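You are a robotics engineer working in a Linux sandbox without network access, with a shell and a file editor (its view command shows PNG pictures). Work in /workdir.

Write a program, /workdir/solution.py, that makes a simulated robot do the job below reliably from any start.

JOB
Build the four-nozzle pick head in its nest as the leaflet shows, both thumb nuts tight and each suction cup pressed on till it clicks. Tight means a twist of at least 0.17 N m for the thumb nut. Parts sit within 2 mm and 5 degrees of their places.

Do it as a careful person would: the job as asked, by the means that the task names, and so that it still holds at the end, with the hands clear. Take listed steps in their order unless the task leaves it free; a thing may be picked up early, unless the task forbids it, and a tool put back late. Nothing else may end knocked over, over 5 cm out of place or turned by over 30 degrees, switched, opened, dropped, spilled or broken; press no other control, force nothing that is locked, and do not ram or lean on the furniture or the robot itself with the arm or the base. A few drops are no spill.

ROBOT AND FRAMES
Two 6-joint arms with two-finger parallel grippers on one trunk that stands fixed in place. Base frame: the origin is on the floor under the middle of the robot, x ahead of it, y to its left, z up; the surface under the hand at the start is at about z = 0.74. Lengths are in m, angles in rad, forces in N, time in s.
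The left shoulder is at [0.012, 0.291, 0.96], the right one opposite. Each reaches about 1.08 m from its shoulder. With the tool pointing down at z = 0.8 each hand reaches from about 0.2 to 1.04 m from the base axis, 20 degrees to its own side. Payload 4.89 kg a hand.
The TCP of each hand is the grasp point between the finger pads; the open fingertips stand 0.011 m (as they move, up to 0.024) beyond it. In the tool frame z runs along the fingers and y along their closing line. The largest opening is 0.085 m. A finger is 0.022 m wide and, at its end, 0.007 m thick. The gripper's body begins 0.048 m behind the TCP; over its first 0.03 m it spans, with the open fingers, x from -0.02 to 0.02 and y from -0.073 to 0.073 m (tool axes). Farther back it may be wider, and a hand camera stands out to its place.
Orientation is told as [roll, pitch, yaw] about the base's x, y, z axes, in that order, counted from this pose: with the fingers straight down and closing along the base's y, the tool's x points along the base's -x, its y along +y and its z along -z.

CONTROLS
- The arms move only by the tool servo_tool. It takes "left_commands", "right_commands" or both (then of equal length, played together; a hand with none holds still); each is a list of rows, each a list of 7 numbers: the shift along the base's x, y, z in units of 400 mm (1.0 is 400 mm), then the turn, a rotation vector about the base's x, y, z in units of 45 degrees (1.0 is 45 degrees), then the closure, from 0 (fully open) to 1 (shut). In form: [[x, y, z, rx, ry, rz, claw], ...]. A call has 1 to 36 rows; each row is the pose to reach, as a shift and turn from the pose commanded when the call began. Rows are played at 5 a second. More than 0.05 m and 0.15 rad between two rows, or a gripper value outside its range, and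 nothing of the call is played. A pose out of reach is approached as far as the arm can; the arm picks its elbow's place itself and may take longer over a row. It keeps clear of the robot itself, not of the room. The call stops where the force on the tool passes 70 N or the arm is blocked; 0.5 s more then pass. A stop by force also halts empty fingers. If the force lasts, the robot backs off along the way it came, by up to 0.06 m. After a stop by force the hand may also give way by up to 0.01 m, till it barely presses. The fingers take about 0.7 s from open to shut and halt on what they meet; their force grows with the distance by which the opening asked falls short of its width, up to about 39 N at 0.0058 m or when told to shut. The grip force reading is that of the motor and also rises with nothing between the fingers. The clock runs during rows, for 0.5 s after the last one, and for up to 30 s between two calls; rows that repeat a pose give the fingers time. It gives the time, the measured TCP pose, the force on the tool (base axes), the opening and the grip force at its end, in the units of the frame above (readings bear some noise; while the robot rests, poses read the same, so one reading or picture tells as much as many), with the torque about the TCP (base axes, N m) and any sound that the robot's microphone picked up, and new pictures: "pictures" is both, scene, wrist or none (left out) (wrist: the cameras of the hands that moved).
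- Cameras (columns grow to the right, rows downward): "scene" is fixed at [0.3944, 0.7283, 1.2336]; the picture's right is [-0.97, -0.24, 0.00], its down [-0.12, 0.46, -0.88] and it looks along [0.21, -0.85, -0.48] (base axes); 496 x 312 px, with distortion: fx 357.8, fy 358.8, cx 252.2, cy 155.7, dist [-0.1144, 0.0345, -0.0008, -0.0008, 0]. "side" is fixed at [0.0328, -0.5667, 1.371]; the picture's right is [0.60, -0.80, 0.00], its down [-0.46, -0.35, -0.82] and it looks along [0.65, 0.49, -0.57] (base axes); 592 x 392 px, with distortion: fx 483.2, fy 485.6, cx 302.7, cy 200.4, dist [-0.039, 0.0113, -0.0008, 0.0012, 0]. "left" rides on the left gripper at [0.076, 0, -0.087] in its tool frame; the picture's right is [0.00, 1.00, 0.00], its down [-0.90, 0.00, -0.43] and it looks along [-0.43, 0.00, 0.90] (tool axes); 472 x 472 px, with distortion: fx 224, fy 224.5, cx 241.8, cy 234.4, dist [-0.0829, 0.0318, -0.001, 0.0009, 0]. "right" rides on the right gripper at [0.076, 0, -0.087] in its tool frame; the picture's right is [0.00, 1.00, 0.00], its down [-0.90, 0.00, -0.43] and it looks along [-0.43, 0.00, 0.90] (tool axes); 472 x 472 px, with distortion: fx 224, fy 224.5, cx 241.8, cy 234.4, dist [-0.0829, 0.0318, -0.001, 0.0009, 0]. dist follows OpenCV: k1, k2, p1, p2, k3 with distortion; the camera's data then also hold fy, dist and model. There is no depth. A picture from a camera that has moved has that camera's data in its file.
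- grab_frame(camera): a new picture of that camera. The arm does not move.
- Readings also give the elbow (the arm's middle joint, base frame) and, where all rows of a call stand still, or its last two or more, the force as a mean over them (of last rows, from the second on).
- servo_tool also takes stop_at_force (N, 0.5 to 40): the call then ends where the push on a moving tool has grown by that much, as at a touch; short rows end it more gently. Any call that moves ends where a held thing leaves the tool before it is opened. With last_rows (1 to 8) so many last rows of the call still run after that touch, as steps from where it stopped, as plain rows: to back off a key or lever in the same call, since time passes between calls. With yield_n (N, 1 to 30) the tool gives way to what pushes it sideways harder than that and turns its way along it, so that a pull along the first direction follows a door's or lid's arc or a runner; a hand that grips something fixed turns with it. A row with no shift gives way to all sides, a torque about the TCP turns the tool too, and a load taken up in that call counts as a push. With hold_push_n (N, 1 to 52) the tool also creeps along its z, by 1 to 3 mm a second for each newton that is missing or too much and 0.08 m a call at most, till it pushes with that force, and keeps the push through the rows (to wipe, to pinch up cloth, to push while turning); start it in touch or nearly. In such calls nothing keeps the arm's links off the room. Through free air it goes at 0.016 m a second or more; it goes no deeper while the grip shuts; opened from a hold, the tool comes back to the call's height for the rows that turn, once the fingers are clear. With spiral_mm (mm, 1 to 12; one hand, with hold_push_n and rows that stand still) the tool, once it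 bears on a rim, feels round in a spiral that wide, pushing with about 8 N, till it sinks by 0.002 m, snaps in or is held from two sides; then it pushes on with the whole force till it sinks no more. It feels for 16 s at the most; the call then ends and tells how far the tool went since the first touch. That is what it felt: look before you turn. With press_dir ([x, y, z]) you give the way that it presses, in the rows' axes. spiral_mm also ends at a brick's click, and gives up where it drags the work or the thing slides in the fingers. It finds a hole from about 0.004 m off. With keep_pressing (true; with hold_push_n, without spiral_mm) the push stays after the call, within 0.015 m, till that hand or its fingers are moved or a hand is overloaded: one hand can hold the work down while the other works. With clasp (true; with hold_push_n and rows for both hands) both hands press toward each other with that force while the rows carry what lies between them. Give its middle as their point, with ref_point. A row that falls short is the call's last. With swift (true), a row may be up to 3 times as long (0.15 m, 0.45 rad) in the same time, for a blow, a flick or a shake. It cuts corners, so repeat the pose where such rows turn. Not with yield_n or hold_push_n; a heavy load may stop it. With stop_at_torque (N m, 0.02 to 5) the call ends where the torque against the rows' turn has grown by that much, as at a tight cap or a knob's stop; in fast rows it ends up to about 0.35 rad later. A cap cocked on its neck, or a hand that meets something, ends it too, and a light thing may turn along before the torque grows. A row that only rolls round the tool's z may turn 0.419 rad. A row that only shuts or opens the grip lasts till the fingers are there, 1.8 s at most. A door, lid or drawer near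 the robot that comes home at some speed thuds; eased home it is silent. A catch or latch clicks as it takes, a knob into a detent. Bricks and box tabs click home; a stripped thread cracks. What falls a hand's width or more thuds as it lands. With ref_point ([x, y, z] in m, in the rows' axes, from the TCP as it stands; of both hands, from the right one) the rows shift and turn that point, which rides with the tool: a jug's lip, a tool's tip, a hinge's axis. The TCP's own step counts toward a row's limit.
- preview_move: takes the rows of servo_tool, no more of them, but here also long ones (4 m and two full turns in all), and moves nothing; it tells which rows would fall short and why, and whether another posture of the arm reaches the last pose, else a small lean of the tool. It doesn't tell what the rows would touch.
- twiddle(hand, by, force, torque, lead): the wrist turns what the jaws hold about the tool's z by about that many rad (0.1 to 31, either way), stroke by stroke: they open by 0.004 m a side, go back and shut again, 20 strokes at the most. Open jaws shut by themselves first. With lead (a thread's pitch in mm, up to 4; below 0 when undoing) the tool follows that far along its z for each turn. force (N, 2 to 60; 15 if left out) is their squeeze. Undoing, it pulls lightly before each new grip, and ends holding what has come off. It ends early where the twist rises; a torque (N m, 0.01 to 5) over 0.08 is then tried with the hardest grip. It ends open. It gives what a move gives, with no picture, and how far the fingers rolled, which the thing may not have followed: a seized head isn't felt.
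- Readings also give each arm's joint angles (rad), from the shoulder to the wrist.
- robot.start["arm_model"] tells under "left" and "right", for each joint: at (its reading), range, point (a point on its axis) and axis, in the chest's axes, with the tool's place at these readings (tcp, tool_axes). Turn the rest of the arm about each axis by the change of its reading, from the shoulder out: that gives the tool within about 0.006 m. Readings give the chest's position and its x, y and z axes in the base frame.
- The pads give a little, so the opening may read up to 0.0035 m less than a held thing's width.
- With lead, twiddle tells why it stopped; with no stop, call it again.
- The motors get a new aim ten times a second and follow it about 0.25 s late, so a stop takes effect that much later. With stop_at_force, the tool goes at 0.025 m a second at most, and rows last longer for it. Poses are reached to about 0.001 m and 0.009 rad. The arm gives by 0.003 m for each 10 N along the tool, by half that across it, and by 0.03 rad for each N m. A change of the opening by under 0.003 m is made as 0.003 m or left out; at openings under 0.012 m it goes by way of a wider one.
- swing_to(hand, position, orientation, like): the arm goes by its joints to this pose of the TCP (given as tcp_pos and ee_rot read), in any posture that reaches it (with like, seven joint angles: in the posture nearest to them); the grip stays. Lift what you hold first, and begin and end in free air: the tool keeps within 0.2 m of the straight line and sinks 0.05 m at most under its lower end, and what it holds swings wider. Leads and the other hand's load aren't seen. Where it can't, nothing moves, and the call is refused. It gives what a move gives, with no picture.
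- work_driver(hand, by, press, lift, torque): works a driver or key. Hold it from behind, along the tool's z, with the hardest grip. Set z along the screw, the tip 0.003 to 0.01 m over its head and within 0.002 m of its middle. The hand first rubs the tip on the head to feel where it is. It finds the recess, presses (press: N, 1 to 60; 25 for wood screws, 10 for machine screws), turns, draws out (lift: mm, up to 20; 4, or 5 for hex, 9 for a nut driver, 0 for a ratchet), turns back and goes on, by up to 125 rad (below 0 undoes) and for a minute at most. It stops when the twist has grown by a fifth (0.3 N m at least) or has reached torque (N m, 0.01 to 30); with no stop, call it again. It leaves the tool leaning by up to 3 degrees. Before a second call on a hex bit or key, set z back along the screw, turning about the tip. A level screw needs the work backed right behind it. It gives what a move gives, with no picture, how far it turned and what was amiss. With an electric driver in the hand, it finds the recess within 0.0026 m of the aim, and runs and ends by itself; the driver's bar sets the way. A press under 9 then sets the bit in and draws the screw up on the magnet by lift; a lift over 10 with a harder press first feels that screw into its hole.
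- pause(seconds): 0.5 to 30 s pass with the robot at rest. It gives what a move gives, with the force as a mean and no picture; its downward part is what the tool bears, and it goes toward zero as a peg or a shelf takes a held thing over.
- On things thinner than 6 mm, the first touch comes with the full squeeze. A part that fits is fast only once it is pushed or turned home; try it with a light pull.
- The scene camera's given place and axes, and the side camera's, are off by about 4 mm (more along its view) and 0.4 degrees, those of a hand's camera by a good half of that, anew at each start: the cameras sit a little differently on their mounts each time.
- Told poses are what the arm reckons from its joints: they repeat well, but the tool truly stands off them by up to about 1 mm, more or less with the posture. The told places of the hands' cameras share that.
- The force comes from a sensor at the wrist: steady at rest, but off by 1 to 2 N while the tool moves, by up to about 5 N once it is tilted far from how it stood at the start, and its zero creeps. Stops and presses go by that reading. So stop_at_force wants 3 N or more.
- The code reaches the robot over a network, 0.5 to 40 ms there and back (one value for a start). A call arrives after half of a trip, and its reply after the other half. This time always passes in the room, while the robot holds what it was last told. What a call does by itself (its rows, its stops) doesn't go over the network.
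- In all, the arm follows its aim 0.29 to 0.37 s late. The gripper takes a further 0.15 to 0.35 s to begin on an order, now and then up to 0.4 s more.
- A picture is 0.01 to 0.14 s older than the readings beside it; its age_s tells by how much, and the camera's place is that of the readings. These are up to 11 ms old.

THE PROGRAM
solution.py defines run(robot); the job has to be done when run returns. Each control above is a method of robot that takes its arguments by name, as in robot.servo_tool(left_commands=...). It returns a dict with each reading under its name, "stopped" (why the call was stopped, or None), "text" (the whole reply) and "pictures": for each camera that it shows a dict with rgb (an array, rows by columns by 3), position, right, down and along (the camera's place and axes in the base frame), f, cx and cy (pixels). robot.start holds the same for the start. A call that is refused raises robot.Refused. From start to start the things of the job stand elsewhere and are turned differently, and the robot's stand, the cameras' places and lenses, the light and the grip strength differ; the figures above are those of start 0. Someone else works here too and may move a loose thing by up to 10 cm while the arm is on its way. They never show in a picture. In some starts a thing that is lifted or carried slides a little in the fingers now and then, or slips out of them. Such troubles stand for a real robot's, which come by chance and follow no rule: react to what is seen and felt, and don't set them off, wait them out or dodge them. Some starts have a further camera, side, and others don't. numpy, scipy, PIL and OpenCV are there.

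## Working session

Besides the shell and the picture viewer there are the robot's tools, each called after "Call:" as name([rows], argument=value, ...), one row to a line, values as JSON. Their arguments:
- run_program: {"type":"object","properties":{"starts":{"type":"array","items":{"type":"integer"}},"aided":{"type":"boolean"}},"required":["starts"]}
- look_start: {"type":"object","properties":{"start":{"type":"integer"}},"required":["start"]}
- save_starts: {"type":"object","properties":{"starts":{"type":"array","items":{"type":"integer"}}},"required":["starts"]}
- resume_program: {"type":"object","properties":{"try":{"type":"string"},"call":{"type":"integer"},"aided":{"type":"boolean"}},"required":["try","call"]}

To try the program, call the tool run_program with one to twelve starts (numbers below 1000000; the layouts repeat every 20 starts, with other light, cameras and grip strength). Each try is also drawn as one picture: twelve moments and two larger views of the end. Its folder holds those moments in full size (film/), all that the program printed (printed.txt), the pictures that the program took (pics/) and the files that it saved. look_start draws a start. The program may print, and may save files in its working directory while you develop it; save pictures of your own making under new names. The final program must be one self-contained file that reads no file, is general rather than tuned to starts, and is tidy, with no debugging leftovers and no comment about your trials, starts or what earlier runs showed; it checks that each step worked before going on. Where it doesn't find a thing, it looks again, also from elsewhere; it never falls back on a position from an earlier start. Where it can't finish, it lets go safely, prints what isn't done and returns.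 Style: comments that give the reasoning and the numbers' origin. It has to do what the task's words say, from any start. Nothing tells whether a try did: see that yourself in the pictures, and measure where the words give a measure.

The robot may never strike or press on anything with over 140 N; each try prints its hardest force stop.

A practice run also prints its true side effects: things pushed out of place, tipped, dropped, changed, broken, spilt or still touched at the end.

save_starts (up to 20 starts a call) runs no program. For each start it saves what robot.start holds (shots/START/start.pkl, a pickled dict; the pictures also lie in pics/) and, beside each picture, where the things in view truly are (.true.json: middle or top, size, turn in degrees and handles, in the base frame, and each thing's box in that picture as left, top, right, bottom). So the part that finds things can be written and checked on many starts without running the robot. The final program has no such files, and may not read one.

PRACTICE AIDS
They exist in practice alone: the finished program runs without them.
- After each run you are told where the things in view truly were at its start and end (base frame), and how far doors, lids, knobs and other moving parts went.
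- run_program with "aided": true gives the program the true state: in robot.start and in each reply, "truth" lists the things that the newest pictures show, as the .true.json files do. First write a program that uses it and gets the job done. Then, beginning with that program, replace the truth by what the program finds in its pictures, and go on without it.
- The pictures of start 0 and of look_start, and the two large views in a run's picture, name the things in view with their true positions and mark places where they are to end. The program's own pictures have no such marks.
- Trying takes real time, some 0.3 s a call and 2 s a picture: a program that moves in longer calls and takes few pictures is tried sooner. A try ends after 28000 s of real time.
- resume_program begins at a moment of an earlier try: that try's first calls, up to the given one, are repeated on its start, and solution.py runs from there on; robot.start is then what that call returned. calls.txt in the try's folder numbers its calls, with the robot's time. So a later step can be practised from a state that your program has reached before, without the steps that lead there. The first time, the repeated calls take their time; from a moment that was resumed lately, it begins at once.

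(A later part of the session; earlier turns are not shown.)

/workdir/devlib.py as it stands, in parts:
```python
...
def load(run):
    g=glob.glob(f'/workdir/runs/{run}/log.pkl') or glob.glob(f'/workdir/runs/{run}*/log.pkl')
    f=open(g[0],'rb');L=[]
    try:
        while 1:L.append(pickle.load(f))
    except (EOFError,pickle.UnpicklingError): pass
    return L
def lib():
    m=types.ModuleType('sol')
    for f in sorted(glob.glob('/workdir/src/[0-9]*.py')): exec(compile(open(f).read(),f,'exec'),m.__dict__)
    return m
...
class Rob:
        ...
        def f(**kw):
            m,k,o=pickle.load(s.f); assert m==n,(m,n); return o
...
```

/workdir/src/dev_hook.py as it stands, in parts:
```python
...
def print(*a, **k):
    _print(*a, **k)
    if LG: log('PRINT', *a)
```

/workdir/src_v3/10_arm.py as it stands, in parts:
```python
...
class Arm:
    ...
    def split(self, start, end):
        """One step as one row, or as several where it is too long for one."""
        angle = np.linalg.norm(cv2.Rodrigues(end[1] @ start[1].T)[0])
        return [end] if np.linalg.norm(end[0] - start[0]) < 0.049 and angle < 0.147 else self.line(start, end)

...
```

```bash
cd /workdir && cat runs/016_start1113/dev.txt | head -70; echo; head -120 runs/016_start1107/dev.txt | cut -c1-170
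```

```text
#49 15s ==== STEP 0 block 49
#49 15s stock nes 0.60 rac 0.99 sha 0.89 blo 0.93 bar 0.93 sha 0.69 sha 0.66 sha 0.67 sha 0.67 nut 0.95 sle 0.93 blu 0.92 bla 0.91 nut 0.88 bla 0.87 sle 0.85 bus 0.82 bus 0.81 bus 0.80 bus 0.76 blu 0.72
#49 15s ASIDE blue cup [0.653 -0.056 0.75] [0 0 1] -> [0.49 -0.14 0.74] [0 0 1]
#52 15s hover blue cup left [-0.085 0.344 0] 0.661
#54 15s grip blue cup [0.163 -0.122 0.205] 14.8
#56 15s tap [0.214 -0.434 -0.1] [-0.1 0.4 0.9] stopped in row 1 (left hand): touch
#59 16s placed blue cup [0.491 -0.14 0.74] 0.893
#62 16s hover block left [0.047 0.439 0] 0.968
#64 16s grip block [-0.166 0.369 -0.22] 34
#67 16s SABOTAGE block 2 15 [0.51 0.07 0.784]
#68 16s still held 0.034
#68 16s PRINT sabotage; trying again
#70 22s tap [0.614 0.002 12.3] [0.6 -0.8 1.1] stopped in row 1 (left hand): touch
#70 22s PRINT the block did not go home; trying again
#72 27s tap [-0.086 0.002 12.1] [-0.7 0.6 -1] stopped in row 1 (left hand): touch
#72 27s PRINT the block did not go home; trying again
#74 34s tap [-0.186 -0.07 12.1] [-0.9 1.2 -1.4] stopped in row 1 (left hand): touch
#74 34s PRINT the block did not go home; trying again
#76 39s tap [0.314 0.13 12.1] [0.2 0.1 -1.6] stopped in row 1 (left hand): touch
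#76 39s PRINT the block did not go home; trying again
#78 45s tap [-1.686 0.602 11.9] [-0.2 0.5 -2] stopped in row 1 (left hand): touch
#78 45s PRINT the block did not go home; trying again
#80 51s tap [-0.023 -0.183 12.2] [0.1 -0.1 -1.8] stopped in row 1 (left hand): touch
#80 51s PRINT the block did not go home; trying again
#83 58s tap [0.614 -0.67 11.9] [0.2 0.5 -2.1] stopped in row 1 (left hand): touch
#83 58s PRINT the block did not go home; trying again
#86 64s tap [0.714 0.602 12] [0 0 -2.8] stopped in row 1 (left hand): touch
#86 64s PRINT the block did not go home; trying again
#88 70s tap [0.214 -0.098 12] [-0.2 0.6 -1.3] stopped in row 1 (left hand): touch
#92 70s PRINT Not fitted: block, bush, bush, bush, bush, shaft, shaft, shaft, shaft, sleeve, sleeve, bar, nut, nut, black cup, black cup, blue cup, blue cup
#92 70s cpu 70

#49 15s ==== STEP 0 block 49
#49 15s stock nes 0.53 rac 0.98 sha 0.90 blo 0.93 bar 0.86 sha 0.66 sha 0.65 sha 0.64 sha 0.65 blu 0.95 bla 0.93 blu 0.92 nut 0.91 bla 0.90 bus 0.86 sle 0.86 nut 0.86 bus
#52 15s hover block left [-0.171 0.277 0] 0.969
#54 15s grip block [0.152 -0.145 0.101] 34
#56 15s tap [-0.045 -0.047 5.4] [-0.1 0.1 -2.8] stopped in row 1 (left hand): touch
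#57 15s tap [-0.145 -0.047 5.1] [0.2 0.5 -2.7] stopped in row 4 (left hand): touch
#58 15s tap [0.955 -0.247 5] [-0.5 0.5 -1.8] stopped in row 4 (left hand): touch
#59 15s tap [-0.945 0.653 4.5] [0.5 0.1 -3.3] stopped in row 4 (left hand): touch
#60 15s tap [0.155 0.353 4.3] [0 0 -3.5] stopped in row 4 (left hand): touch
#61 15s tap [0.055 -0.847 3.8] [0.5 -0.5 -2.6] stopped in row 4 (left hand): touch
#62 15s tap [-0.545 1.353 3.6] [0.7 0 -2.6] stopped in row 4 (left hand): touch
#63 15s tap [0.255 -1.647 5.4] [-0.1 0.1 -3.3] stopped in row 4 (left hand): touch
#64 15s tap [-0.245 0.253 5] [-1 -0.6 -3.8] stopped in row 4 (left hand): touch
#65 15s tap [-0.045 0.053 3.4] [-0.1 -0.3 -3.3] stopped in row 4 (left hand): touch
#66 15s tap [1.655 1.153 5.6] [-1.8 0.2 -2.5] stopped in row 4 (left hand): touch
#67 15s tap [0.055 1.753 3.6] [0 0.4 -2.8] stopped in row 4 (left hand): touch
#68 15s tap [-0.645 1.553 3.5] [0.6 0.6 -2.3] stopped in row 4 (left hand): touch
#69 15s tap [-2.545 -1.547 6.2] [2 -0.3 -3.2] stopped in row 4 (left hand): touch
#70 15s tap [-0.945 -1.947 4.7] [-1.5 -0.2 -3.4] stopped in row 4 (left hand): touch
#71 15s tap [2.755 -1.047 7] [0 0.3 -3.8] stopped in row 4 (left hand): touch
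#71 15s PRINT the block did not go home; trying again
#73 19s tap [-0.241 -0.117 3.3] [0 -0.5 0.9] stopped in row 1 (left hand): touch
#76 19s placed block [0.4 0.265 0.74] 0.968
#79 19s hover block left [-0.243 0.254 0] 0.97
#81 19s grip block [0.119 -0.414 0.301] 34
#84 19s SABOTAGE block 4 18 [0.42 0.243 0.785]
#85 19s still held 0.034
#85 19s PRINT sabotage; trying again
#87 23s tap [-0.727 -0.417 12] [0.9 -0.4 0.4] stopped in row 1 (left hand): touch
#87 23s PRINT the block did not go home; trying again
#88 27s PRINT the left hand was stopped: stopped in row 4 (left hand): the held thing left the tool; the commanded pose is now the measured one; trying again
#100 28s hover block left [-0.015 0.015 0] 0.971
#102 28s grip block [0.044 0.204 0.301] 34
#104 28s tap [0.355 -0.362 5.8] [0.3 0.1 -3.2] stopped in row 1 (left hand): touch
#105 28s tap [-0.045 0.238 5] [0 -0.6 -3.3] stopped in row 4 (left hand): touch
#106 28s tap [0.255 -0.262 3.8] [-0.7 0.6 -3.6] stopped in row 4 (left hand): touch
#107 28s tap [-0.445 0.738 3.3] [0.2 -0.5 -2.5] stopped in row 4 (left hand): touch
#110 28s follow [-0.266 0.399 0]
#110 28s seated block [0.53 0.71 0.74 0.54]
#110 28s PRINT the block is not plain to see in its place; trying again
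#115 28s seated block [0.3 0.56 0.68 0.44]
#118 29s hover block left [0.147 -0.963 0] 0.779
#120 29s grip block [0.073 -0.153 -0.099] 34
#122 29s tap [-0.145 0.036 3.9] [0.3 0 -3.1] stopped in row 1 (left hand): touch
#123 29s tap [-0.045 0.036 3.9] [0 -0.1 -0.8] stopped in row 4 (left hand): touch
#124 29s tap [0.555 -0.064 4.7] [-0.6 0.3 -3.4] stopped in row 4 (left hand): touch
#125 29s tap [-0.545 0.036 3.9] [-0.1 -0.2 -1.8] stopped in row 4 (left hand): touch
#126 29s tap [0.255 1.336 4] [-0.8 -1.2 -2.9] stopped in row 4 (left hand): touch
#127 29s tap [-0.045 -1.164 3.8] [0.1 0.1 -1.8] stopped in row 4 (left hand): touch
#128 29s tap [-0.545 0.636 3.7] [0.7 -0.2 -2] stopped in row 4 (left hand): touch
#129 29s tap [-0.145 -1.164 3.8] [0.3 0.7 -3.8] stopped in row 4 (left hand): touch
#130 29s tap [-0.345 0.336 3.7] [-1.9 0 -1.6] stopped in row 4 (left hand): touch
#131 29s tap [0.555 0.136 4.3] [0 -0.2 -3] stopped in row 4 (left hand): touch
#132 29s tap [0.455 0.936 3.8] [-3.6 0.1 -1.3] stopped in row 4 (left hand): touch
#133 29s tap [0.555 2.236 4] [0.2 -0.2 -2.7] stopped in row 4 (left hand): touch
#134 29s tap [-0.245 1.536 3.8] [0.5 -0.6 -2.7] stopped in row 4 (left hand): touch
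#135 29s tap [-2.145 -1.164 5.9] [1.9 -0.4 -2.7] stopped in row 4 (left hand): touch
#136 29s tap [-0.345 -2.164 4] [1.5 -1.5 -3.3] stopped in row 4 (left hand): touch
#137 29s tap [1.055 -1.264 7.9] [-0.3 -0.4 -3.7] stopped in row 4 (left hand): touch
#137 29s PRINT the block did not go home; trying again
#140 32s tap [0.197 -0.126 1.9] [0.1 0.1 -3.1] stopped in row 1 (left hand): touch
#143 32s placed block [0.431 -0.051 0.74] 0.974
#146 32s hover block left [0.078 0.046 0] 0.968
#148 32s grip block [0.017 -0.238 -0.399] 34
#150 32s tap [0.155 -0.236 5.4] [-0.2 0.5 -3.1] stopped in row 1 (left hand): touch
#151 32s tap [0.155 0.064 4.9] [0.6 0.2 -3.3] stopped in row 4 (left hand): touch
#152 32s tap [0.155 -0.136 4.7] [0.5 -0.4 -3.5] stopped in row 4 (left hand): touch
#153 32s tap [-0.345 0.064 4] [0.7 -0.6 -3.8] stopped in row 4 (left hand): touch
#154 32s tap [0.255 0.864 3.4] [0.3 -0.3 -2.2] stopped in row 4 (left hand): touch
#155 32s tap [-0.445 -1.036 3.4] [-0.5 0.5 -0.2] stopped in row 4 (left hand): touch
#156 32s tap [-0.445 0.964 3.7] [0.9 0.2 -3.9] stopped in row 4 (left hand): touch
#157 32s tap [0.255 -0.736 3.4] [0 -0.2 -1.8] stopped in row 4 (left hand): touch
#158 32s tap [-0.145 -0.836 3.4] [0.6 -0.5 -2.4] stopped in row 4 (left hand): touch
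#159 32s tap [0.155 0.664 3.4] [0.2 0 -2.5] stopped in row 4 (left hand): touch
#160 32s tap [0.655 1.264 3.3] [-2.6 -1.4 -0.9] stopped in row 4 (left hand): touch
#163 32s follow [0.111 -0.66 0]
#163 32s seated block [0.69 0.53 0.4 0.36]
#163 32s ==== STEP 1 bush 163
#166 32s hover bush left [-0.1 -0.342 0] 0.864
#168 32s grip bush [0.163 0.182 -0.474] 15.6
#170 33s tap [0.163 0.36 16.5] [0.2 -0.3 -0.2] stopped in row 1 (left hand): touch
#171 33s tap [-0.037 -0.04 4.6] [-0.2 0 1.8] stopped in row 4 (left hand): touch
#174 33s follow [0.189 -1 0]
#174 33s seated bush [0.43 0.42 0.8 0.79 0.4 0.33 0.33 0.31]
#174 33s PRINT the bush is not plain to see in its place; trying again
#178 33s seated bush [0.36 0.53 0.82 0.72 0.44 0.36 0.29 0.29]
#178 33s ASIDE bush [0.605 0.088 0.764] [0 0 1] -> [0.49 0.1 0.74] [0 0 1]
#181 33s hover bush left [0.174 0.323 0] 0.864
#183 33s grip bush [-0.105 -0.281 0.026] 16
#185 33s tap [-0.064 0.139 -0.5] [0.9 -0.7 0.7] stopped in row 1 (left hand): touch
#188 33s placed bush [0.49 0.1 0.74] 0.875
#191 33s hover bush left [0.144 -0.229 0] 0.858
#193 33s grip bush [0.114 -0.566 -0.574] 15.6
#195 33s tap [0.268 0.408 4.8] [-0.3 0.3 1.6] stopped in row 1 (left hand): touch
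#198 33s follow [-0.528 0.919 0]
#198 33s seated bush [0.49 0.75 0.83 0.46 0.35 0.41 0.33 0.3]
#198 33s PRINT the bush is not plain to see in its place; trying again
#203 34s seated bush [0.34 0.39 0.61 0.77 0.57 0.4 0.27 0.29]
#203 34s ASIDE bush [0.605 0.088 0.766] [0 0 1] -> [0.49 0.1 0.74] [0 0 1]
#206 34s hover bush left [0.022 -1.207 0] 0.872
#208 34s grip bush [-0.29 0.19 0.326] 16
#211 34s SABOTAGE bush 4 9 [0.541 0.094 0.815]
#212 34s PRINT sabotage; trying again
#224 35s hover bush left [-0.197 0.071 0] 0.905
#226 35s grip bush [-0.382 0.097 0.026] 16
#228 35s tap [0.533 -0.015 4.4] [0.3 0.3 1.8] stopped in row 1 (left hand): touch
#231 35s follow [0.031 -1 0]
#231 36s seated bush [0.38 0.41 0.69 0.79 0.34 0.27 0.27 0.3]
#231 36s PRINT the bush is not plain to see in its place; trying again
#235 36s seated bush [0.31 0.43 0.75 0.78 0.49 0.36 0.28 0.3]
#235 36s ASIDE bush [0.605 0.087 0.766] [0 0 1] -> [0.475 -0.05 0.74] [0 0 1]
#238 36s hover bush left [-0.305 -0.908 0] 0.89
#240 36s grip bush [-0.178 0.29 0.326] 16
#242 36s tap [0.608 -0.358 1.4] [0.3 -0.7 0.9] stopped in row 1 (left hand): touch
#245 36s placed bush [0.476 -0.048 0.74] 0.851
#248 36s hover bush left [-0.306 0.069 0] 0.814
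#250 36s grip bush [-0.518 0.351 -0.374] 16
#252 36s tap [0.117 0.132 4.5] [-0.1 0.7 1.3] stopped in row 1 (left hand): touch
#255 36s follow [-0.258 0.16 0]
#255 36s seated bush [0.54 0.82 0.72 0.39 0.31 0.39 0.28 0.31]
```

```bash
cd /workdir && cat > t31.py <<'E'
from devlib import *
import sys
S=lib()
for d in sorted(glob.glob('runs/01[3456]_*')):
    fs=sorted(glob.glob(d+'/state_*.pkl'),key=lambda f:int(f.split('_')[-1][:-4]))
    if not fs: continue
    st=pickle.load(open(fs[0],'rb')); n=[t for t in st['things'] if t['kind']=='nest'][0]
    print(d[5:],(n['pos']*1000).round(1),'%.2f'%np.degrees(np.arctan2(n['axes'][1,0],n['axes'][0,0])),'%.2f'%n['score'],[ (a['offset']*1000).round(1) for a in st['arms']])
E
python3 t31.py; sed -n '/STEP 5/,$p' runs/016_start1116/dev.txt | cut -c1-150 | head -70
```

```text
013_start0 [604.9 -59.9 740. ] -89.97 0.65 [array([-0. , -0.1,  0.1]), array([0. , 0.1, 0.2])]
013_start1 [605.  40. 740.] -89.97 0.65 [array([0.1, 0.2, 0. ]), array([-0.1, -0.2,  0. ])]
013_start15 [604.4  39.5 740. ] -90.01 0.58 [array([-0.3, -0.2,  0.2]), array([0.3, 0.2, 0.3])]
013_start9 [605.1  40.3 740. ] -89.93 0.68 [array([-0. ,  0.1,  0. ]), array([ 0. , -0.1,  0. ])]
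014_start1009 [604.4  40.1 740. ] -89.95 0.61 [array([ 0.4, -0.1,  0.5]), array([-0.4,  0.1,  0.2])]
014_start1011 [754.9  90.4 740. ] -89.96 0.63 [array([-0. , -0.1,  0.4]), array([0. , 0.1, 0.2])]
014_start1012 [754.9  -9.7 740. ] -89.95 0.56 [array([-0. , -0.2,  0.1]), array([0. , 0.2, 0.2])]
014_start1018 [655.1  -9.8 740. ] -89.91 0.61 [array([0.4, 0.2, 0.3]), array([-0.4, -0.2,  0.3])]
014_start1019 [704.9  -9.5 740. ] -89.89 0.57 [array([-0.2, -0.2,  0.2]), array([0.2, 0.2, 0.3])]
014_start22 [655.   40.2 740. ] -89.91 0.63 [array([-0.3,  0.2, -0. ]), array([ 0.3, -0.2,  0.6])]
014_start30 [604.9 -59.7 740. ] -89.95 0.55 [array([-0. ,  0.1,  0.2]), array([ 0. , -0.1,  0.3])]
014_start33 [655.1  -9.8 740. ] -89.99 0.64 [array([0.4, 0.1, 0. ]), array([-0.4, -0.1, -0.3])]
014_start35 [605.   39.5 740. ] -89.97 0.50 [array([0.4, 0.8, 0.3]), array([-0.4, -0.8, -0. ])]
015_start41 [605.   40.4 740. ] -89.92 0.63 [array([0.1, 0.1, 0.2]), array([-0.1, -0.1,  0.2])]
015_start44 [605.4 -10.  740. ] -89.94 0.59 [array([-0.4, -0.1, -0.2]), array([0.4, 0.1, 0.1])]
015_start47 [604.6  40.2 740. ] -89.91 0.53 [array([-0. , -0.1,  0.3]), array([0. , 0.1, 0.3])]
015_start52 [754.8  -9.7 740. ] -89.93 0.59 [array([ 0.1, -0.2,  0.1]), array([-0.1,  0.2,  0.2])]
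015_start56 [ 755.  -109.6  740. ] -89.96 0.56 [array([0.1, 0. , 0.2]), array([-0.1, -0. ,  0.2])]
015_start57 [704.8  45.5 740. ] -89.95 0.48 [array([-0.1,  0.2,  0.2]), array([ 0.1, -0.2,  0.3])]
015_start58 [655.   -9.7 740. ] -89.91 0.64 [array([-0.1,  0.3,  0.4]), array([ 0.1, -0.3,  0.3])]
015_start65 [705.  -60.2 740. ] -89.96 0.58 [array([ 0.1,  0. , -0. ]), array([-0.1, -0. ,  0.3])]
016_start103 [605. -10. 740.] -89.93 0.62 [array([-0.1,  0.2, -0. ]), array([ 0.1, -0.2,  0.3])]
016_start104 [604.8  -9.9 740. ] -89.98 0.53 [array([ 0.1, -0.1,  0. ]), array([-0.1,  0.1,  0.1])]
016_start105 [704.8 -60.3 740. ] -89.98 0.60 [array([-0.1, -0.1,  0.2]), array([0.1, 0.1, 0.3])]
016_start106 [604.6 -60.1 740. ] -89.90 0.66 [array([ 0.1, -0.1,  0.4]), array([-0.1,  0.1,  0.2])]
016_start108 [654.7  40.4 740. ] -89.94 0.65 [array([ 0. , -0.1,  0.1]), array([-0. ,  0.1,  0.4])]
016_start1107 [604.8  49.7 740. ] -89.97 0.53 [array([-0. , -0.1,  0.3]), array([0. , 0.1, 0.2])]
016_start1110 [604.9 -60.2 740. ] -89.99 0.51 [array([-0. ,  0. ,  0.4]), array([ 0. , -0. ,  0.5])]
016_start1113 [655.1 -10.  740. ] -89.94 0.60 [array([0.1, 0.2, 0.1]), array([-0.1, -0.2,  0.3])]
016_start1116 [ 755.1 -110.1  740. ] -90.02 0.57 [array([ 0.8, -0.2,  0.1]), array([-0.8,  0.2,  0. ])]
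016_start114 [655.3 -10.  740. ] -89.92 0.57 [array([-0.7, -0. , -0.2]), array([0.7, 0. , 0.2])]
#145 21s ==== STEP 5 shaft 145
#148 21s hover shaft left [0 0 0] 0.431
#150 21s grip shaft [0.043 -0.041 -0.117] 8.1
#152 21s tap [0.244 -0.383 -0.1] [-0.4 1.3 1.4] stopped in row 1 (left hand): touch
#155 21s follow [-0.458 -0.39 0]
#155 21s seated shaft [0.48 0.57 0.63 0.61 0.48 0.39 0.37 0.34 0.26 0.21]
#155 21s ==== STEP 6 shaft 155
#158 21s hover shaft left [0 0 0] 0.468
#160 21s grip shaft [0.107 -0.241 0.183] 8.1
#162 21s tap [0.084 0.012 28] [-0.7 0.8 1] stopped in row 1 (left hand): touch
#163 21s tap [0.184 -0.188 27.8] [0 -0.2 0.8] stopped in row 4 (left hand): touch
#164 21s tap [0.884 0.412 27.8] [-0.6 0.3 1.3] stopped in row 4 (left hand): touch
#165 22s tap [-0.716 -0.688 27.9] [-0.1 0.3 1.6] stopped in row 4 (left hand): touch
#166 22s tap [0.284 1.412 26.6] [-0.4 0.5 0] stopped in row 4 (left hand): touch
#167 22s tap [-0.516 -1.188 26.1] [-0.7 0.7 0.3] stopped in row 4 (left hand): touch
#168 22s tap [-0.816 1.012 14.3] [0 0.7 1.3] stopped in row 4 (left hand): touch
#169 22s tap [0.384 -1.188 13.7] [-0.8 0.8 1.3] stopped in row 4 (left hand): touch
#170 22s tap [0.084 -0.088 14] [0.3 -0.3 0.9] stopped in row 4 (left hand): touch
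#171 22s tap [0.384 0.412 13.8] [-0.8 0.2 1.2] stopped in row 4 (left hand): touch
#172 22s tap [1.384 1.012 14.2] [-0.3 -0.3 1.1] stopped in row 4 (left hand): touch
#173 22s tap [-0.116 1.812 14.1] [0 -0.8 1] stopped in row 4 (left hand): touch
#174 22s tap [-1.316 1.012 14] [0.1 0.9 1] stopped in row 4 (left hand): touch
#175 22s tap [-2.016 -0.788 13.6] [0.4 0 1.3] stopped in row 4 (left hand): touch
#176 22s tap [-0.216 -2.188 12.8] [-0.2 0.6 0.9] stopped in row 4 (left hand): touch
#177 22s tap [2.184 -1.488 12.9] [-0.3 -1 0.7] stopped in row 4 (left hand): touch
#177 22s PRINT the shaft did not go home; trying again
#179 22s tap [-0.342 0.306 16.5] [-0.2 0.6 0.8] stopped in row 1 (left hand): touch
#180 22s tap [-0.042 0.206 15.6] [0 0.2 0.1] stopped in row 4 (left hand): touch
#181 22s tap [1.258 -0.094 15.2] [-0.2 0.8 0.5] stopped in row 4 (left hand): touch
#182 22s tap [-1.042 -0.094 15] [-0.1 0.8 1] stopped in row 4 (left hand): touch
#183 22s tap [0.058 1.206 14.1] [-0.3 0.4 0.2] stopped in row 4 (left hand): touch
#184 22s tap [0.058 -1.494 3.3] [-0.5 0.1 -0.5] stopped in row 4 (left hand): touch
#187 22s placed shaft [0.781 0.101 0.744] 0.279
#187 22s PRINT the shaft is not plain to see in its place; trying again
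#225 55s hover shaft left [0 0 0] 0.571
#227 55s grip shaft [0.027 0.063 0.383] 8.1
#230 55s SABOTAGE shaft 5 16 [0.775 0.088 0.84]
#231 55s still held 0.0059
#231 55s PRINT sabotage; trying again
#233 55s tap [0.531 0.069 11.9] [0.4 0.3 1.2] stopped in row 1 (left hand): touch
#234 55s tap [0.331 -0.431 11.8] [0.5 0.6 2.4] stopped in row 4 (left hand): touch
#235 55s tap [0.531 0.269 11.8] [0.1 0 2] stopped in row 4 (left hand): touch
#236 55s tap [-0.369 -0.231 11.9] [0.3 0.8 0.6] stopped in row 4 (left hand): touch
#237 55s tap [0.031 1.169 11.8] [0.2 0.3 1.2] stopped in row 4 (left hand): touch
#238 55s tap [-0.269 -1.031 11.8] [0.5 -0.2 1.4] stopped in row 4 (left hand): touch
#239 55s tap [-0.169 0.869 11.7] [1 0.7 1] stopped in row 4 (left hand): touch
#240 55s tap [0.131 -1.031 11.7] [0 1 1.7] stopped in row 4 (left hand): touch
#241 55s tap [0.031 0.169 11.9] [0.8 0.6 0.9] stopped in row 4 (left hand): touch
#242 55s tap [0.131 0.069 11.9] [0.4 0.2 0.7] stopped in row 4 (left hand): touch
#243 55s tap [0.931 1.069 11.6] [-0.7 -0.7 1] stopped in row 4 (left hand): touch
#244 55s tap [0.531 1.869 11.7] [-0.2 0.3 1.2] stopped in row 4 (left hand): touch
#245 55s tap [-1.069 1.369 11.6] [1.6 0.5 1.9] stopped in row 4 (left hand): touch
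#246 55s tap [-2.269 -1.431 11.8] [1.1 0.7 2] stopped in row 4 (left hand): touch
#247 55s tap [-0.169 -1.931 11.6] [0.2 0.5 1.2] stopped in row 4 (left hand): touch
#248 55s tap [1.431 -1.331 11.8] [-1.2 0 0.9] stopped in row 4 (left hand): touch
#248 55s PRINT the shaft did not go home; trying again
#250 56s tap [-0.069 -0.331 11.7] [0 0.1 1.9] stopped in row 1 (left hand): touch
#251 56s tap [0.831 0.169 11.8] [-1 0.6 1.1] stopped in row 4 (left hand): touch
#252 56s tap [0.931 0.169 11.8] [-0.4 0.6 1.8] stopped in row 4 (left hand): touch
#253 56s tap [-0.969 -0.331 11.7] [0.1 -0.1 1.3] stopped in row 4 (left hand): touch
#254 56s tap [0.531 1.069 11.8] [-0.5 0.5 0.8] stopped in row 4 (left hand): touch
#255 56s tap [-0.369 -0.731 11.7] [0.4 -0.2 1.3] stopped in row 4 (left hand): touch
#256 56s tap [-0.869 1.169 11.9] [0.4 -0.3 2.1] stopped in row 4 (left hand): touch
#257 56s tap [0.131 -1.031 11.6] [-0.6 0.1 1.4] stopped in row 4 (left hand): touch
#258 56s tap [0.531 -0.331 11.8] [-0.9 0.6 1.4] stopped in row 4 (left hand): touch
#259 56s tap [0.031 -0.431 11.7] [0.4 0.2 1.9] stopped in row 4 (left hand): touch
#260 56s tap [1.531 1.269 11.8] [-0.6 0.1 1.4] stopped in row 4 (left hand): touch
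#261 56s tap [0.431 2.169 11.7] [-0.4 -0.3 0.3] stopped in row 4 (left hand): touch
#262 56s tap [-1.569 1.369 11.7] [1.2 0.4 1.8] stopped in row 4 (left hand): touch
#263 56s tap [-1.969 -0.831 11.9] [1.2 0.4 1.2] stopped in row 4 (left hand): touch
```

View /workdir/runs/016_start1107/film.png

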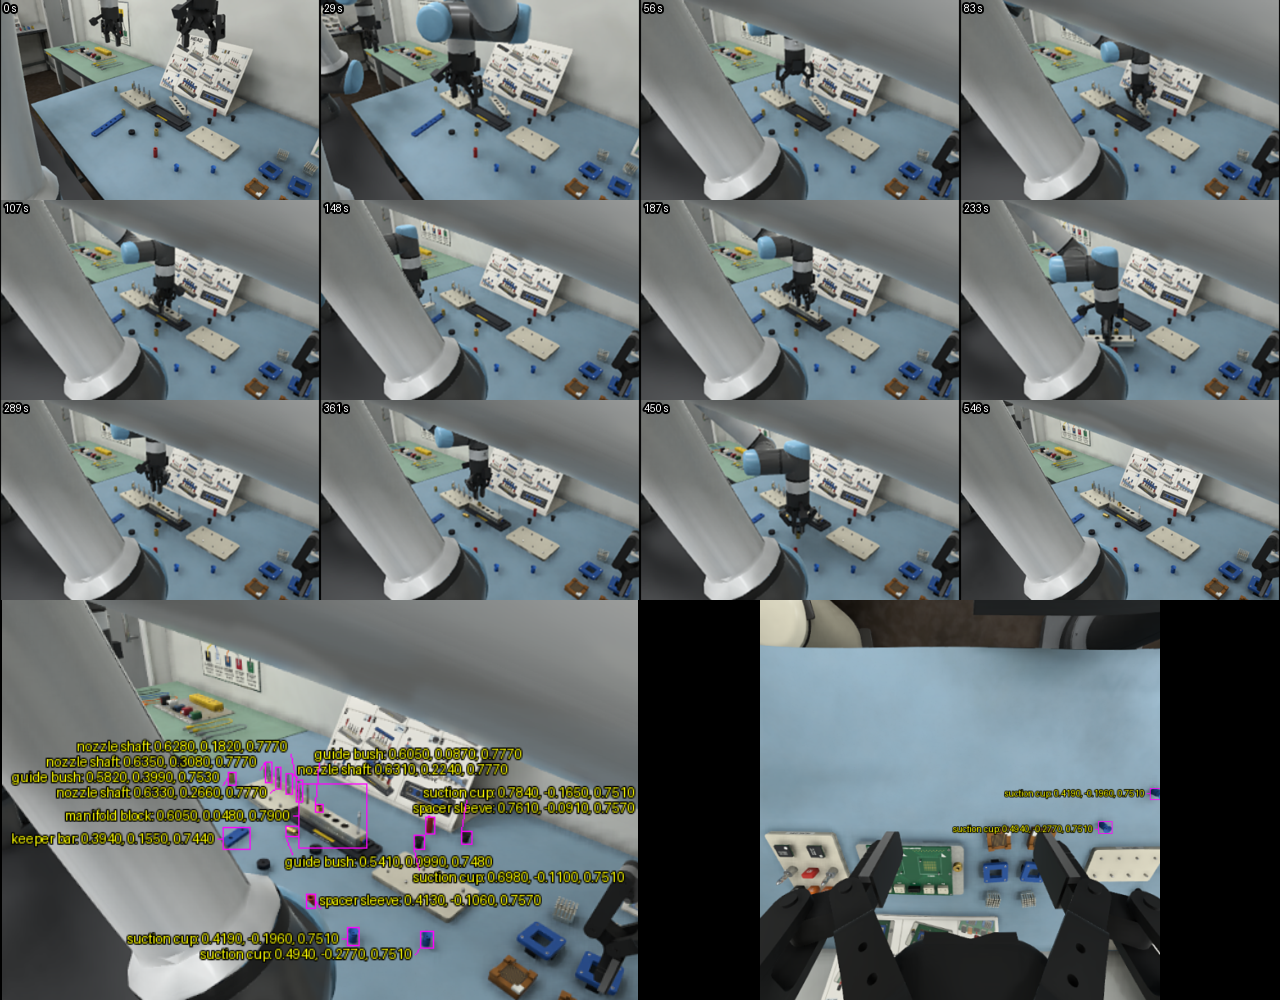

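```bash
cd /workdir && sed -n 155,166p runs/016_start1116/calls.txt | cut -c1-200; cat exp8.py | head -40; python3 - <<'E'
import re,glob
# all first taps: height above seat, by kind
for f in sorted(glob.glob('/workdir/runs/01[346]_*/dev.txt')):
    out=[];kind=None;n=0
    for l in open(f):
        m=re.match(r'#\d+ \d+s grip (.*?) \[',l)
        if m: kind=m[1];n=0;out.append(kind[:3]+':')
        m=re.match(r'#\d+ \d+s tap \[(\S+) (\S+) (\S+)\]',l)
        if m and kind and n<4: out[-1]+=('%.0f'%float(m[3]) if n==0 else ',%.0f'%float(m[3])); n+=1
    print(f.split('/')[3][2:],' '.join(out))
E
```

```text
155 244.9 s grab_frame
156 245.9 s servo_tool
157 248.9 s servo_tool
158 248.9 s grab_frame
159 250.9 s servo_tool
160 252.4 s servo_tool
161 256.3 s servo_tool
162 257.6 s servo_tool
163 259.3 s servo_tool
164 261.0 s servo_tool
165 262.7 s servo_tool
166 264.5 s servo_tool
def run(robot):
    job = Builder(Logged(robot)); start = int(re.findall(r'start(\d+)', os.getcwd())[0]); rng = np.random.default_rng(start)
    job.survey(); sc = job.scene; nest = sc.one('nest')
    log('survey', *['%s %.2f' % (t.kind[:3], t.score) for t in job.scene.things])
    todo = [('shaft', PITCHES[i], .014) for i in range(4)] + [('nut', STUDS[0], .066), ('blue cup', 0.013, .07), ('bar', 0, .058), ('block', 0, 0)]
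    for kind, x, z in todo:
        try:
            keep(job)
            goal = Thing(kind, nest.world([x, 0, NEST_FLOOR + z]), nest.axes); goal.fitted = True
            parts = [t for t in sc.loose(kind) if t.upright]; rng.shuffle(parts)
            move = job.plan(parts, [goal])
            if not move: continue
            job.pick(move); arm = move.arm
            poses = sc.route(arm, (move.release[0] + UP * (GRIPS[kind][3] + 0.012), move.axes), move.load)
            poses = [pose for a, b in zip([arm.aim] + poses, poses) for pose in arm.split(a, b)]
            k = min(rng.integers(3, 10), len(poses) - 1); poses = poses[:k + 3]
            rows = arm.rows(poses)
            for r in rows[arm.side + '_commands'][k:]: r[6] = float(1 - (move.width + 0.012) / FULL_GAP)
            job.link.call('servo_tool', **rows); arm.take_over()
            place = np.append(poses[k][0][:2], BENCH); n = job.link.robot.n
            views = [job.peer(arm, place + 0.07 * heading(angle), 0.25, 0.03) for angle in np.pi * np.array([0.25, 0.75, 1.25, 1.75])]
            log('DROP', kind, k, place, n, job.link.robot.n)
        except Setback as e: log('setback', e)
    print('done')
3_start0 
3_start1 
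3_start15 
3_start9 
4_start1009 
4_start1011 
4_start1012 
4_start1018 
4_start1019 
4_start22 
4_start30 
4_start33 
4_start35 
6_start103 blo:0 bus:-0 bus:0 bus:0 bus:0 bus:-0 sha:-0 sha:-0 sha:-0 sha:60,64,64,64
6_start104 bus:0 blo:-0 bus:0 bus:0 bus:0 bus:0 bus:-0 sha:-0 sha:19,17,12,14 sha: sha:44,44,44,43
6_start105 bus:-0 blo:-0 bus:0 bus:-0 bus:-0 bus:-0 sha:-0 sha:43,43,43,43 sha:64,43,43,43
6_start106 nut:3 blo:3 bus:0 bus:-0 bus:-0 bus:-0 bus:1 sha:4 sha:-0 sha:0 sha:64,64,64,64
6_start108 nut:1 blo:-0 bus:-0 bus:11,-0 bus:0 bus:0 bus:-0 sha:0 sha:44,43,43,43
6_start1107 blo:5,5,5,4 blo:12 blo:6,5,4,3 blo:4,4,5,4 blo:5,5,5,4 bus:16,5 bus:-0 bus:5 bus: bus:4 bus:1 bus:4 bus:2 bus:4 bus:2 bus:4 bus:2 bus:5 bus:2 bus:5
6_start1110 bla:0 blo:3 bus:-0 bus: bus:0 bus:0 bus:0 sha:24,24,24,24 sha: sha:36,36,36,36
6_start1113 blu:-0 blo:12,12,12,12
6_start1116 blo:-0 bus:0 bus: bus:0 bus:-0 bus:0 bus:1 bus:-0 sha:-0 sha:28,28,28,28 sha:12,12,12,12
6_start114 bla:0 bus:-0 blo:-0 bus:-0 bus:-0 bus:-0 bus:12,12,13,12 sha:0 sha:21,21,20,20 sha:-0 sha:42,42,42,42
```

```bash
cd /workdir && cat > t32.py <<'E'
import re,glob,sys
# all first taps: height above seat, by kind
for f in sorted(sum([glob.glob('/workdir/runs/%s*/dev.txt'%a) for a in sys.argv[1:]],[])):
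    out=[];kind=None;n=0;aside=''
    for l in open(f):
        if 'ASIDE' in l: aside='*'
        m=re.match(r'#(\d+) (?:\d+s )?grip (.*?) \[',l)
        if m: kind=m[2];n=0;out.append(aside+kind[:3]+':');aside=''
        m=re.match(r'#(\d+) (?:\d+s )?tap \[\s*(\S+)\s+(\S+)\s+(\S+?)\s*\]',l)
        if m and kind:
            if n<4: out[-1]+=('%.0f'%float(m[4]) if n==0 else ',%.0f'%float(m[4]))
            if n==1: out[-1]='#'+m[1]+out[-1]
            n+=1
        if 'PRINT' in l and out:
            out[-1]+='S' if 'sabot' in l else 'D' if 'left the tool' in l or 'slipped' in l else 'H' if 'go home' in l else 'P' if 'plain' in l else 'M' if 'not where' in l else '?' if 'again' in l else ''; n=9
    print(f.split('/')[3][1:],' '.join(out).replace('-0','0'))
E
python3 t32.py 013 014 016; head -30 runs/014_start22/dev.txt
```

```text
13_start0 
13_start1 
13_start15 
13_start9 
14_start1009 
14_start1011 
14_start1012 
14_start1018 
14_start1019 
14_start22 
14_start30 
14_start33 
14_start35 
16_start103 blo:0 bus:0 bus:0 bus:0 *bus:0 bus:0 sha:0 sha:0 sha:0P #166sha:60,64,64,64HHHHP
16_start104 *bus:0 blo:0 bus:0 bus:0 bus:0 *bus:0 bus:0 sha:0P #154sha:19,17,12,14HH sha:? #238sha:44,44,44,43HHHHH
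16_start105 *bus:0 blo:0 bus:0 bus:0 bus:0 bus:0 sha:0P #171sha:43,43,43,43HHHHHHP #303sha:64,43,43,43H
16_start106 *nut:3 blo:3 bus:0 bus:0 bus:0 *bus:0 bus:1 sha:4 sha:0 sha:0P #187sha:64,64,64,64HHHHHHHH
16_start108 *nut:1 blo:0 bus:0 #92bus:11,0 bus:0 *bus:0P bus:0 sha:0P #196sha:44,43,43,43HHHHHHHH
16_start1107 #57blo:5,5,5,4H blo:SHD #105blo:6,5,4,3P #123blo:4,4,5,4H #151blo:5,5,5,4 #171bus:16,5P *bus:0 bus:5P *bus:S bus:4P *bus:1 bus:4P *bus:2 bus:4P *bus:2 bus:4P *bus:2 bus:5P *bus:2 bus:5P
16_start1110 *bla:0 blo:3 bus:0 bus:S bus:0 bus:0 bus:0 #139sha:24,24,24,24P sha:S #251sha:36,36,36,36HHHHHHH
16_start1113 *blu:0 blo:SHHHHHHHH
16_start1116 blo:0 bus:0 bus:D bus:0 bus:0 *bus:0 *bus:1 bus:0 sha:0 #163sha:28,28,28,28HP sha:SHHHHHH
16_start114 *bla:0 *bus:0 blo:0 bus:0 bus:0 bus:0 #127bus:12,12,13,12 sha:0P #192sha:21,21,20,20HP sha:0P #312sha:42,42,42,42HHHHH
#49 16s survey nes 0.63 rac 0.96 sha 0.83 blo 0.93 bar 0.92 sha 0.68 sha 0.66 sha 0.65 sha 0.66 bla 0.91 blu 0.90 nut 0.90 nut 0.88 blu 0.88 bus 0.85 sle 0.83 bus 0.83 bla 0.82 bus 0.79 bus 0.77 sle 0.73
#49 16s ==== STEP 0 block 49
#52 16s hover block left [-0.299 0.518 0] 0.948
#54 16s grip [-0.46 0.237 0.305] 33.9
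#56 16s tap [0.455 -0.014 3] [0.3 -0.3 -3.6] stopped in row 1 (left hand): touch
#59 16s follow [0.025 0.573 0]
#59 16s seated block [0.94 0.67 0.48 0.33]
#59 16s ==== STEP 1 bush 59
#62 16s hover bush left [0.198 0.292 0] 0.866
#64 16s grip [-0.204 -0.337 -0.27] 15.6
#66 16s tap [0.49 -0.07 0.4] [-0.4 -0.4 0.9] stopped in row 1 (left hand): touch
#69 16s follow [-0.017 0.171 0]
#69 16s seated bush [0.87 0.6 0.35 0.37 0.38 0.25 0.4 0.32]
#69 16s ==== STEP 2 bush 69
#72 16s hover bush left [0.213 -0.005 0] 0.824
#74 16s grip [0.382 0.047 0.03] 16
#75 16s PRINT the left hand was stopped: stopped in row 4 (left hand): the held thing left the tool; the commanded pose is now the measured one; trying again
#87 26s hover bush left [-0.169 -0.005 0] 0.88
#89 26s grip [0.304 -0.052 0.13] 15.6
#90 26s PRINT the left hand was stopped: stopped in row 10 (left hand): the held thing left the tool; the commanded pose is now the measured one; trying again
#102 27s hover bush left [0.344 -0.164 0] 0.876
#104 27s grip [0.016 -0.067 0.03] 16
#106 27s tap [0.358 -0.426 0.3] [-0.5 -0.5 -0.1] stopped in row 1 (left hand): touch
#109 27s follow [0.462 -0.582 0]
#109 27s seated bush [0.77 0.71 0.35 0.3 0.28 0.27 0.33 0.34]
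#109 27s ==== STEP 3 bush 109
#112 27s hover bush left [0.077 -0.409 0] 0.886
#114 27s grip [0.07 -0.456 -0.17] 16
#116 28s tap [-0.114 0.154 -0.1] [-0.3 0 1.1] stopped in row 1 (left hand): touch
#119 28s follow [-0.079 0.192 0]
```

```bash
cd /workdir && sed -i "s/m=re.match(r'#(\\\\d+) (?:\\\\d+s )?grip (.\*?) \\\\\[',l)/m=re.match(r'#(\\\\d+) (?:\\\\d+s )?hover (.*?) (?:left|right)',l)/" t32.py && grep -n hover t32.py; python3 t32.py 013 014;  sed -n '/STEP 5/,$p' runs/016_start104/dev.txt | cut -c1-150 | head -30;  sed -n '/STEP 4/,$p' runs/016_start114/dev.txt | cut -c1-150 | head -40
```

```text
7:        m=re.match(r'#(\d+) (?:\d+s )?hover (.*?) (?:left|right)',l)
13_start0 *bus: *bus: blo: bus: bus: bus: *bus: bus: sha: sha: sha: sha: sle: sle: bar: nut: nut: bla: bla: blu: blu:
13_start1 *bla: blo: bus: bus: *bus: *bus: bus:D *bus: *bus: bus: *bus: bus: sha: sha: sha: sha: sle: sle:D *sle: sle: bar: nut: nut: bla: bla: blu: *blu: *blu: blu:
13_start15 blo: bus: bus: bus:?????????
13_start9 blo: bus: bus: bus: bus:D bus: sha: sha: sha: sha: sle: sle: bar: nut: nut: bla: bla: blu: blu:
14_start1009 blo:S *blu:S???????
14_start1011 blo:S blo:S bus:S bus:0 bus:0 bus:0 *bus:1 *bus:0 bus:S bus:0 sha:0 sha:0 sha:S sha:S sle:S #263sle:39,39,39,0 sle:S *sle:1 sle:0 bar:S *blu:0????????
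14_start1012 *bus:0 blo:2 bus:0 bus:0 bus:0 bus:0 sha:0 sha:S sha:0 sha:0 sle:S sle:0 bar:S bar:S
14_start1018 blo:S
14_start1019 blo:S blo:S blo:0 bus:0 bus:0 bus:0 bus:S bus:0 sha:0 sha:0 sha:S sha:S sha:? sha:????????
14_start22 blo:3 bus:0 bus:D bus:D bus:0 bus:0 *bus:-2 *bus:1 bus:0 sha:0 sha:0 sha:0 sha:0 sle:0 sle:0 bar:0 nut:6 nut:D nut:6 bla:7 *bla:2 bla:7 blu:7 blu:7
14_start30 *bla:0 blo:D
14_start33 *blu:0 blo:0 bus:0 bus:0 bus:0 bus:0 sha:0 sha:0 sha:0 sha:0 sle:0 sle:0 bar:D bar:1 nut:6 nut:6 bla:7 bla:7 blu:7 blu:7
14_start35 #57blo:3,3 bus:0 bus:D bus:0 *bus:-1 *bus:0 #134bus:12,0 *bus:D #166bus:12,0 sha:0 sha:0 sha:0 sha:0 sle:0 sle:D sle:0 bar:0 nut:D nut:6 *nut:0 nut:6 bla:7 bla:7 blu:7 *blu:M *blu:M *blu:M *blu:M *blu:M *blu:M *blu:M *blu:M *blu:M
#124 18s ==== STEP 5 shaft 124
#127 18s hover shaft left [0 0 0] 0.573
#129 18s grip shaft [-0.162 0.314 -0.327] 8.1
#131 18s tap [0.416 0.084 -0.3] [-0.2 0.2 0.2] stopped in row 1 (left hand): touch
#134 18s follow [-0.07 0.245 0]
#134 18s seated shaft [0 0 0 0.02 0.01 0.02 0.07 0.12 0.13 0.13]
#134 18s PRINT the shaft is not plain to see in its place; trying again
#138 18s seated shaft [0.1 0.16 0.22 0.2 0.18 0.16 0.16 0.14 0.12 0.11]
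#149 24s hover shaft left [0 0 0] 0.621
#151 24s grip shaft [-0.455 0.314 0.373] 8.1
#153 24s tap [-0.349 0.762 18.8] [0.8 -0.1 0.8] stopped in row 1 (left hand): touch
#154 24s tap [0.151 0.562 17.2] [1.6 2.7 0.9] stopped in row 4 (left hand): touch
#155 24s tap [1.451 2.062 11.5] [0.1 7.3 2.7] stopped in row 4 (left hand): touch
#156 24s tap [0.551 0.362 14.5] [0.2 0.8 0.9] stopped in row 4 (left hand): touch
#157 24s tap [0.751 2.162 11.5] [0.5 0.8 1.6] stopped in row 4 (left hand): touch
#158 24s tap [-0.449 -0.638 14.8] [0.4 3.4 0.2] stopped in row 4 (left hand): touch
#159 24s tap [-0.349 0.962 11.5] [1.4 4.6 1.3] stopped in row 4 (left hand): touch
#160 24s tap [0.151 -1.138 14.2] [-0.2 3.5 1.3] stopped in row 4 (left hand): touch
#161 24s tap [-0.349 0.762 11.4] [0.9 3.7 1.5] stopped in row 4 (left hand): touch
#162 24s tap [-0.349 -0.138 14.1] [0.2 4.6 1.1] stopped in row 4 (left hand): touch
#163 24s tap [1.151 -0.238 16.6] [-0.1 1.6 -0.4] stopped in row 4 (left hand): touch
#164 24s tap [1.151 1.862 11.2] [0.3 0.5 1.7] stopped in row 4 (left hand): touch
#165 24s tap [-1.149 1.362 11.6] [1.7 0.9 0.1] stopped in row 4 (left hand): touch
#166 24s tap [-2.049 0.062 14.4] [1.5 3.6 0.1] stopped in row 4 (left hand): touch
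#167 24s tap [-0.649 -1.938 18.3] [0.2 6.4 1.3] stopped in row 4 (left hand): touch
#168 24s tap [1.751 -2.138 19.4] [-0.8 4.3 0.7] stopped in row 4 (left hand): touch
#168 24s PRINT the shaft did not go home; trying again
#170 25s tap [-0.125 -0.425 10.3] [0.5 -1 1] stopped in row 1 (left hand): touch
#171 25s tap [-0.125 -0.525 10] [0.4 0.2 1] stopped in row 4 (left hand): touch
#172 25s tap [1.475 0.175 9.8] [0.7 -0.2 1] stopped in row 4 (left hand): touch
#117 17s ==== STEP 4 bush 117
#122 18s hover bush left [0.098 0.714 0] 0.838
#124 18s grip bush [0.033 -0.015 0.127] 15.6
#126 18s tap [-0.054 0.113 12.4] [0.5 0.1 -0.3] stopped in row 1 (left hand): touch
#127 18s tap [-0.054 0.113 12] [-0.6 0.8 0.2] stopped in row 4 (left hand): touch
#128 18s tap [0.746 0.113 12.8] [-0.6 0.4 0.1] stopped in row 4 (left hand): touch
#129 18s tap [-0.054 -0.087 12] [-0.2 0.9 0.3] stopped in row 4 (left hand): touch
#130 18s tap [-0.054 0.313 11.9] [-1.1 0.2 0.4] stopped in row 4 (left hand): touch
#131 18s tap [-0.154 -0.287 12.2] [-0.3 0.8 0.6] stopped in row 4 (left hand): touch
#132 18s tap [-0.554 0.713 0] [0.2 -0.1 0.4] stopped in row 4 (left hand): touch
#135 18s follow [-0.475 -0.311 0]
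#135 18s seated bush [0.83 0.61 0.38 0.38 0.29 0.26 0.43 0.37]
#135 18s ==== STEP 5 shaft 135
#138 18s hover shaft left [0 0 0] 0.595
#140 18s grip shaft [0.37 0.006 0.106] 8.1
#142 18s tap [0.186 -0.453 0] [0 -0.1 0.8] stopped in row 1 (left hand): touch
#145 18s follow [-0.332 -0.507 0]
#145 18s seated shaft [0.45 0.58 0.63 0.61 0.57 0.5 0.42 0.4 0.37 0.33]
#145 18s PRINT the shaft is not plain to see in its place; trying again
#150 19s seated shaft [0.22 0.26 0.28 0.28 0.25 0.22 0.2 0.17 0.16 0.13]
#187 52s hover shaft left [0 0 0] 0.645
#189 52s grip shaft [0.53 -0.252 -0.294] 8.1
#191 52s tap [0.452 -0.141 21.1] [0.5 0.5 0] stopped in row 1 (left hand): touch
#192 52s tap [-0.048 0.159 20.6] [0.4 0.2 -0.4] stopped in row 4 (left hand): touch
#193 52s tap [0.852 -0.741 20.1] [0 0 -0.1] stopped in row 4 (left hand): touch
#194 52s tap [-1.148 -0.041 19.8] [0.3 -0.2 0] stopped in row 4 (left hand): touch
#195 52s tap [0.452 0.959 19.1] [0.1 0.1 0.4] stopped in row 4 (left hand): touch
#196 52s tap [-0.248 -0.441 19.3] [0.6 0.5 1] stopped in row 4 (left hand): touch
#197 52s tap [-0.148 1.159 19] [0.2 0.2 0.6] stopped in row 4 (left hand): touch
#198 52s tap [-0.048 -1.041 19.3] [0.2 0 0.1] stopped in row 4 (left hand): touch
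#199 52s tap [-0.248 -0.241 18.9] [0.3 -0.2 0.9] stopped in row 4 (left hand): touch
#200 52s tap [0.052 -0.341 18.8] [0.2 0.4 0.6] stopped in row 4 (left hand): touch
#201 52s tap [1.952 1.559 19.1] [0.5 -0.5 0.3] stopped in row 4 (left hand): touch
#202 52s tap [0.152 2.159 18.9] [0.3 0 0.3] stopped in row 4 (left hand): touch
#203 52s tap [-2.148 0.959 19.1] [0.3 0.3 1] stopped in row 4 (left hand): touch
#204 52s tap [-1.948 -0.941 20.8] [0.4 0.6 -1.8] stopped in row 4 (left hand): touch
#205 52s tap [-0.148 -2.341 23.6] [0.1 0.1 -0.9] stopped in row 4 (left hand): touch
#206 52s tap [1.552 -1.041 19.2] [0.1 -0.2 0.3] stopped in row 4 (left hand): touch
#206 52s PRINT the shaft did not go home; trying again
#208 52s tap [0.274 0.172 25] [0.5 -0.1 -0.7] stopped in row 1 (left hand): touch
```

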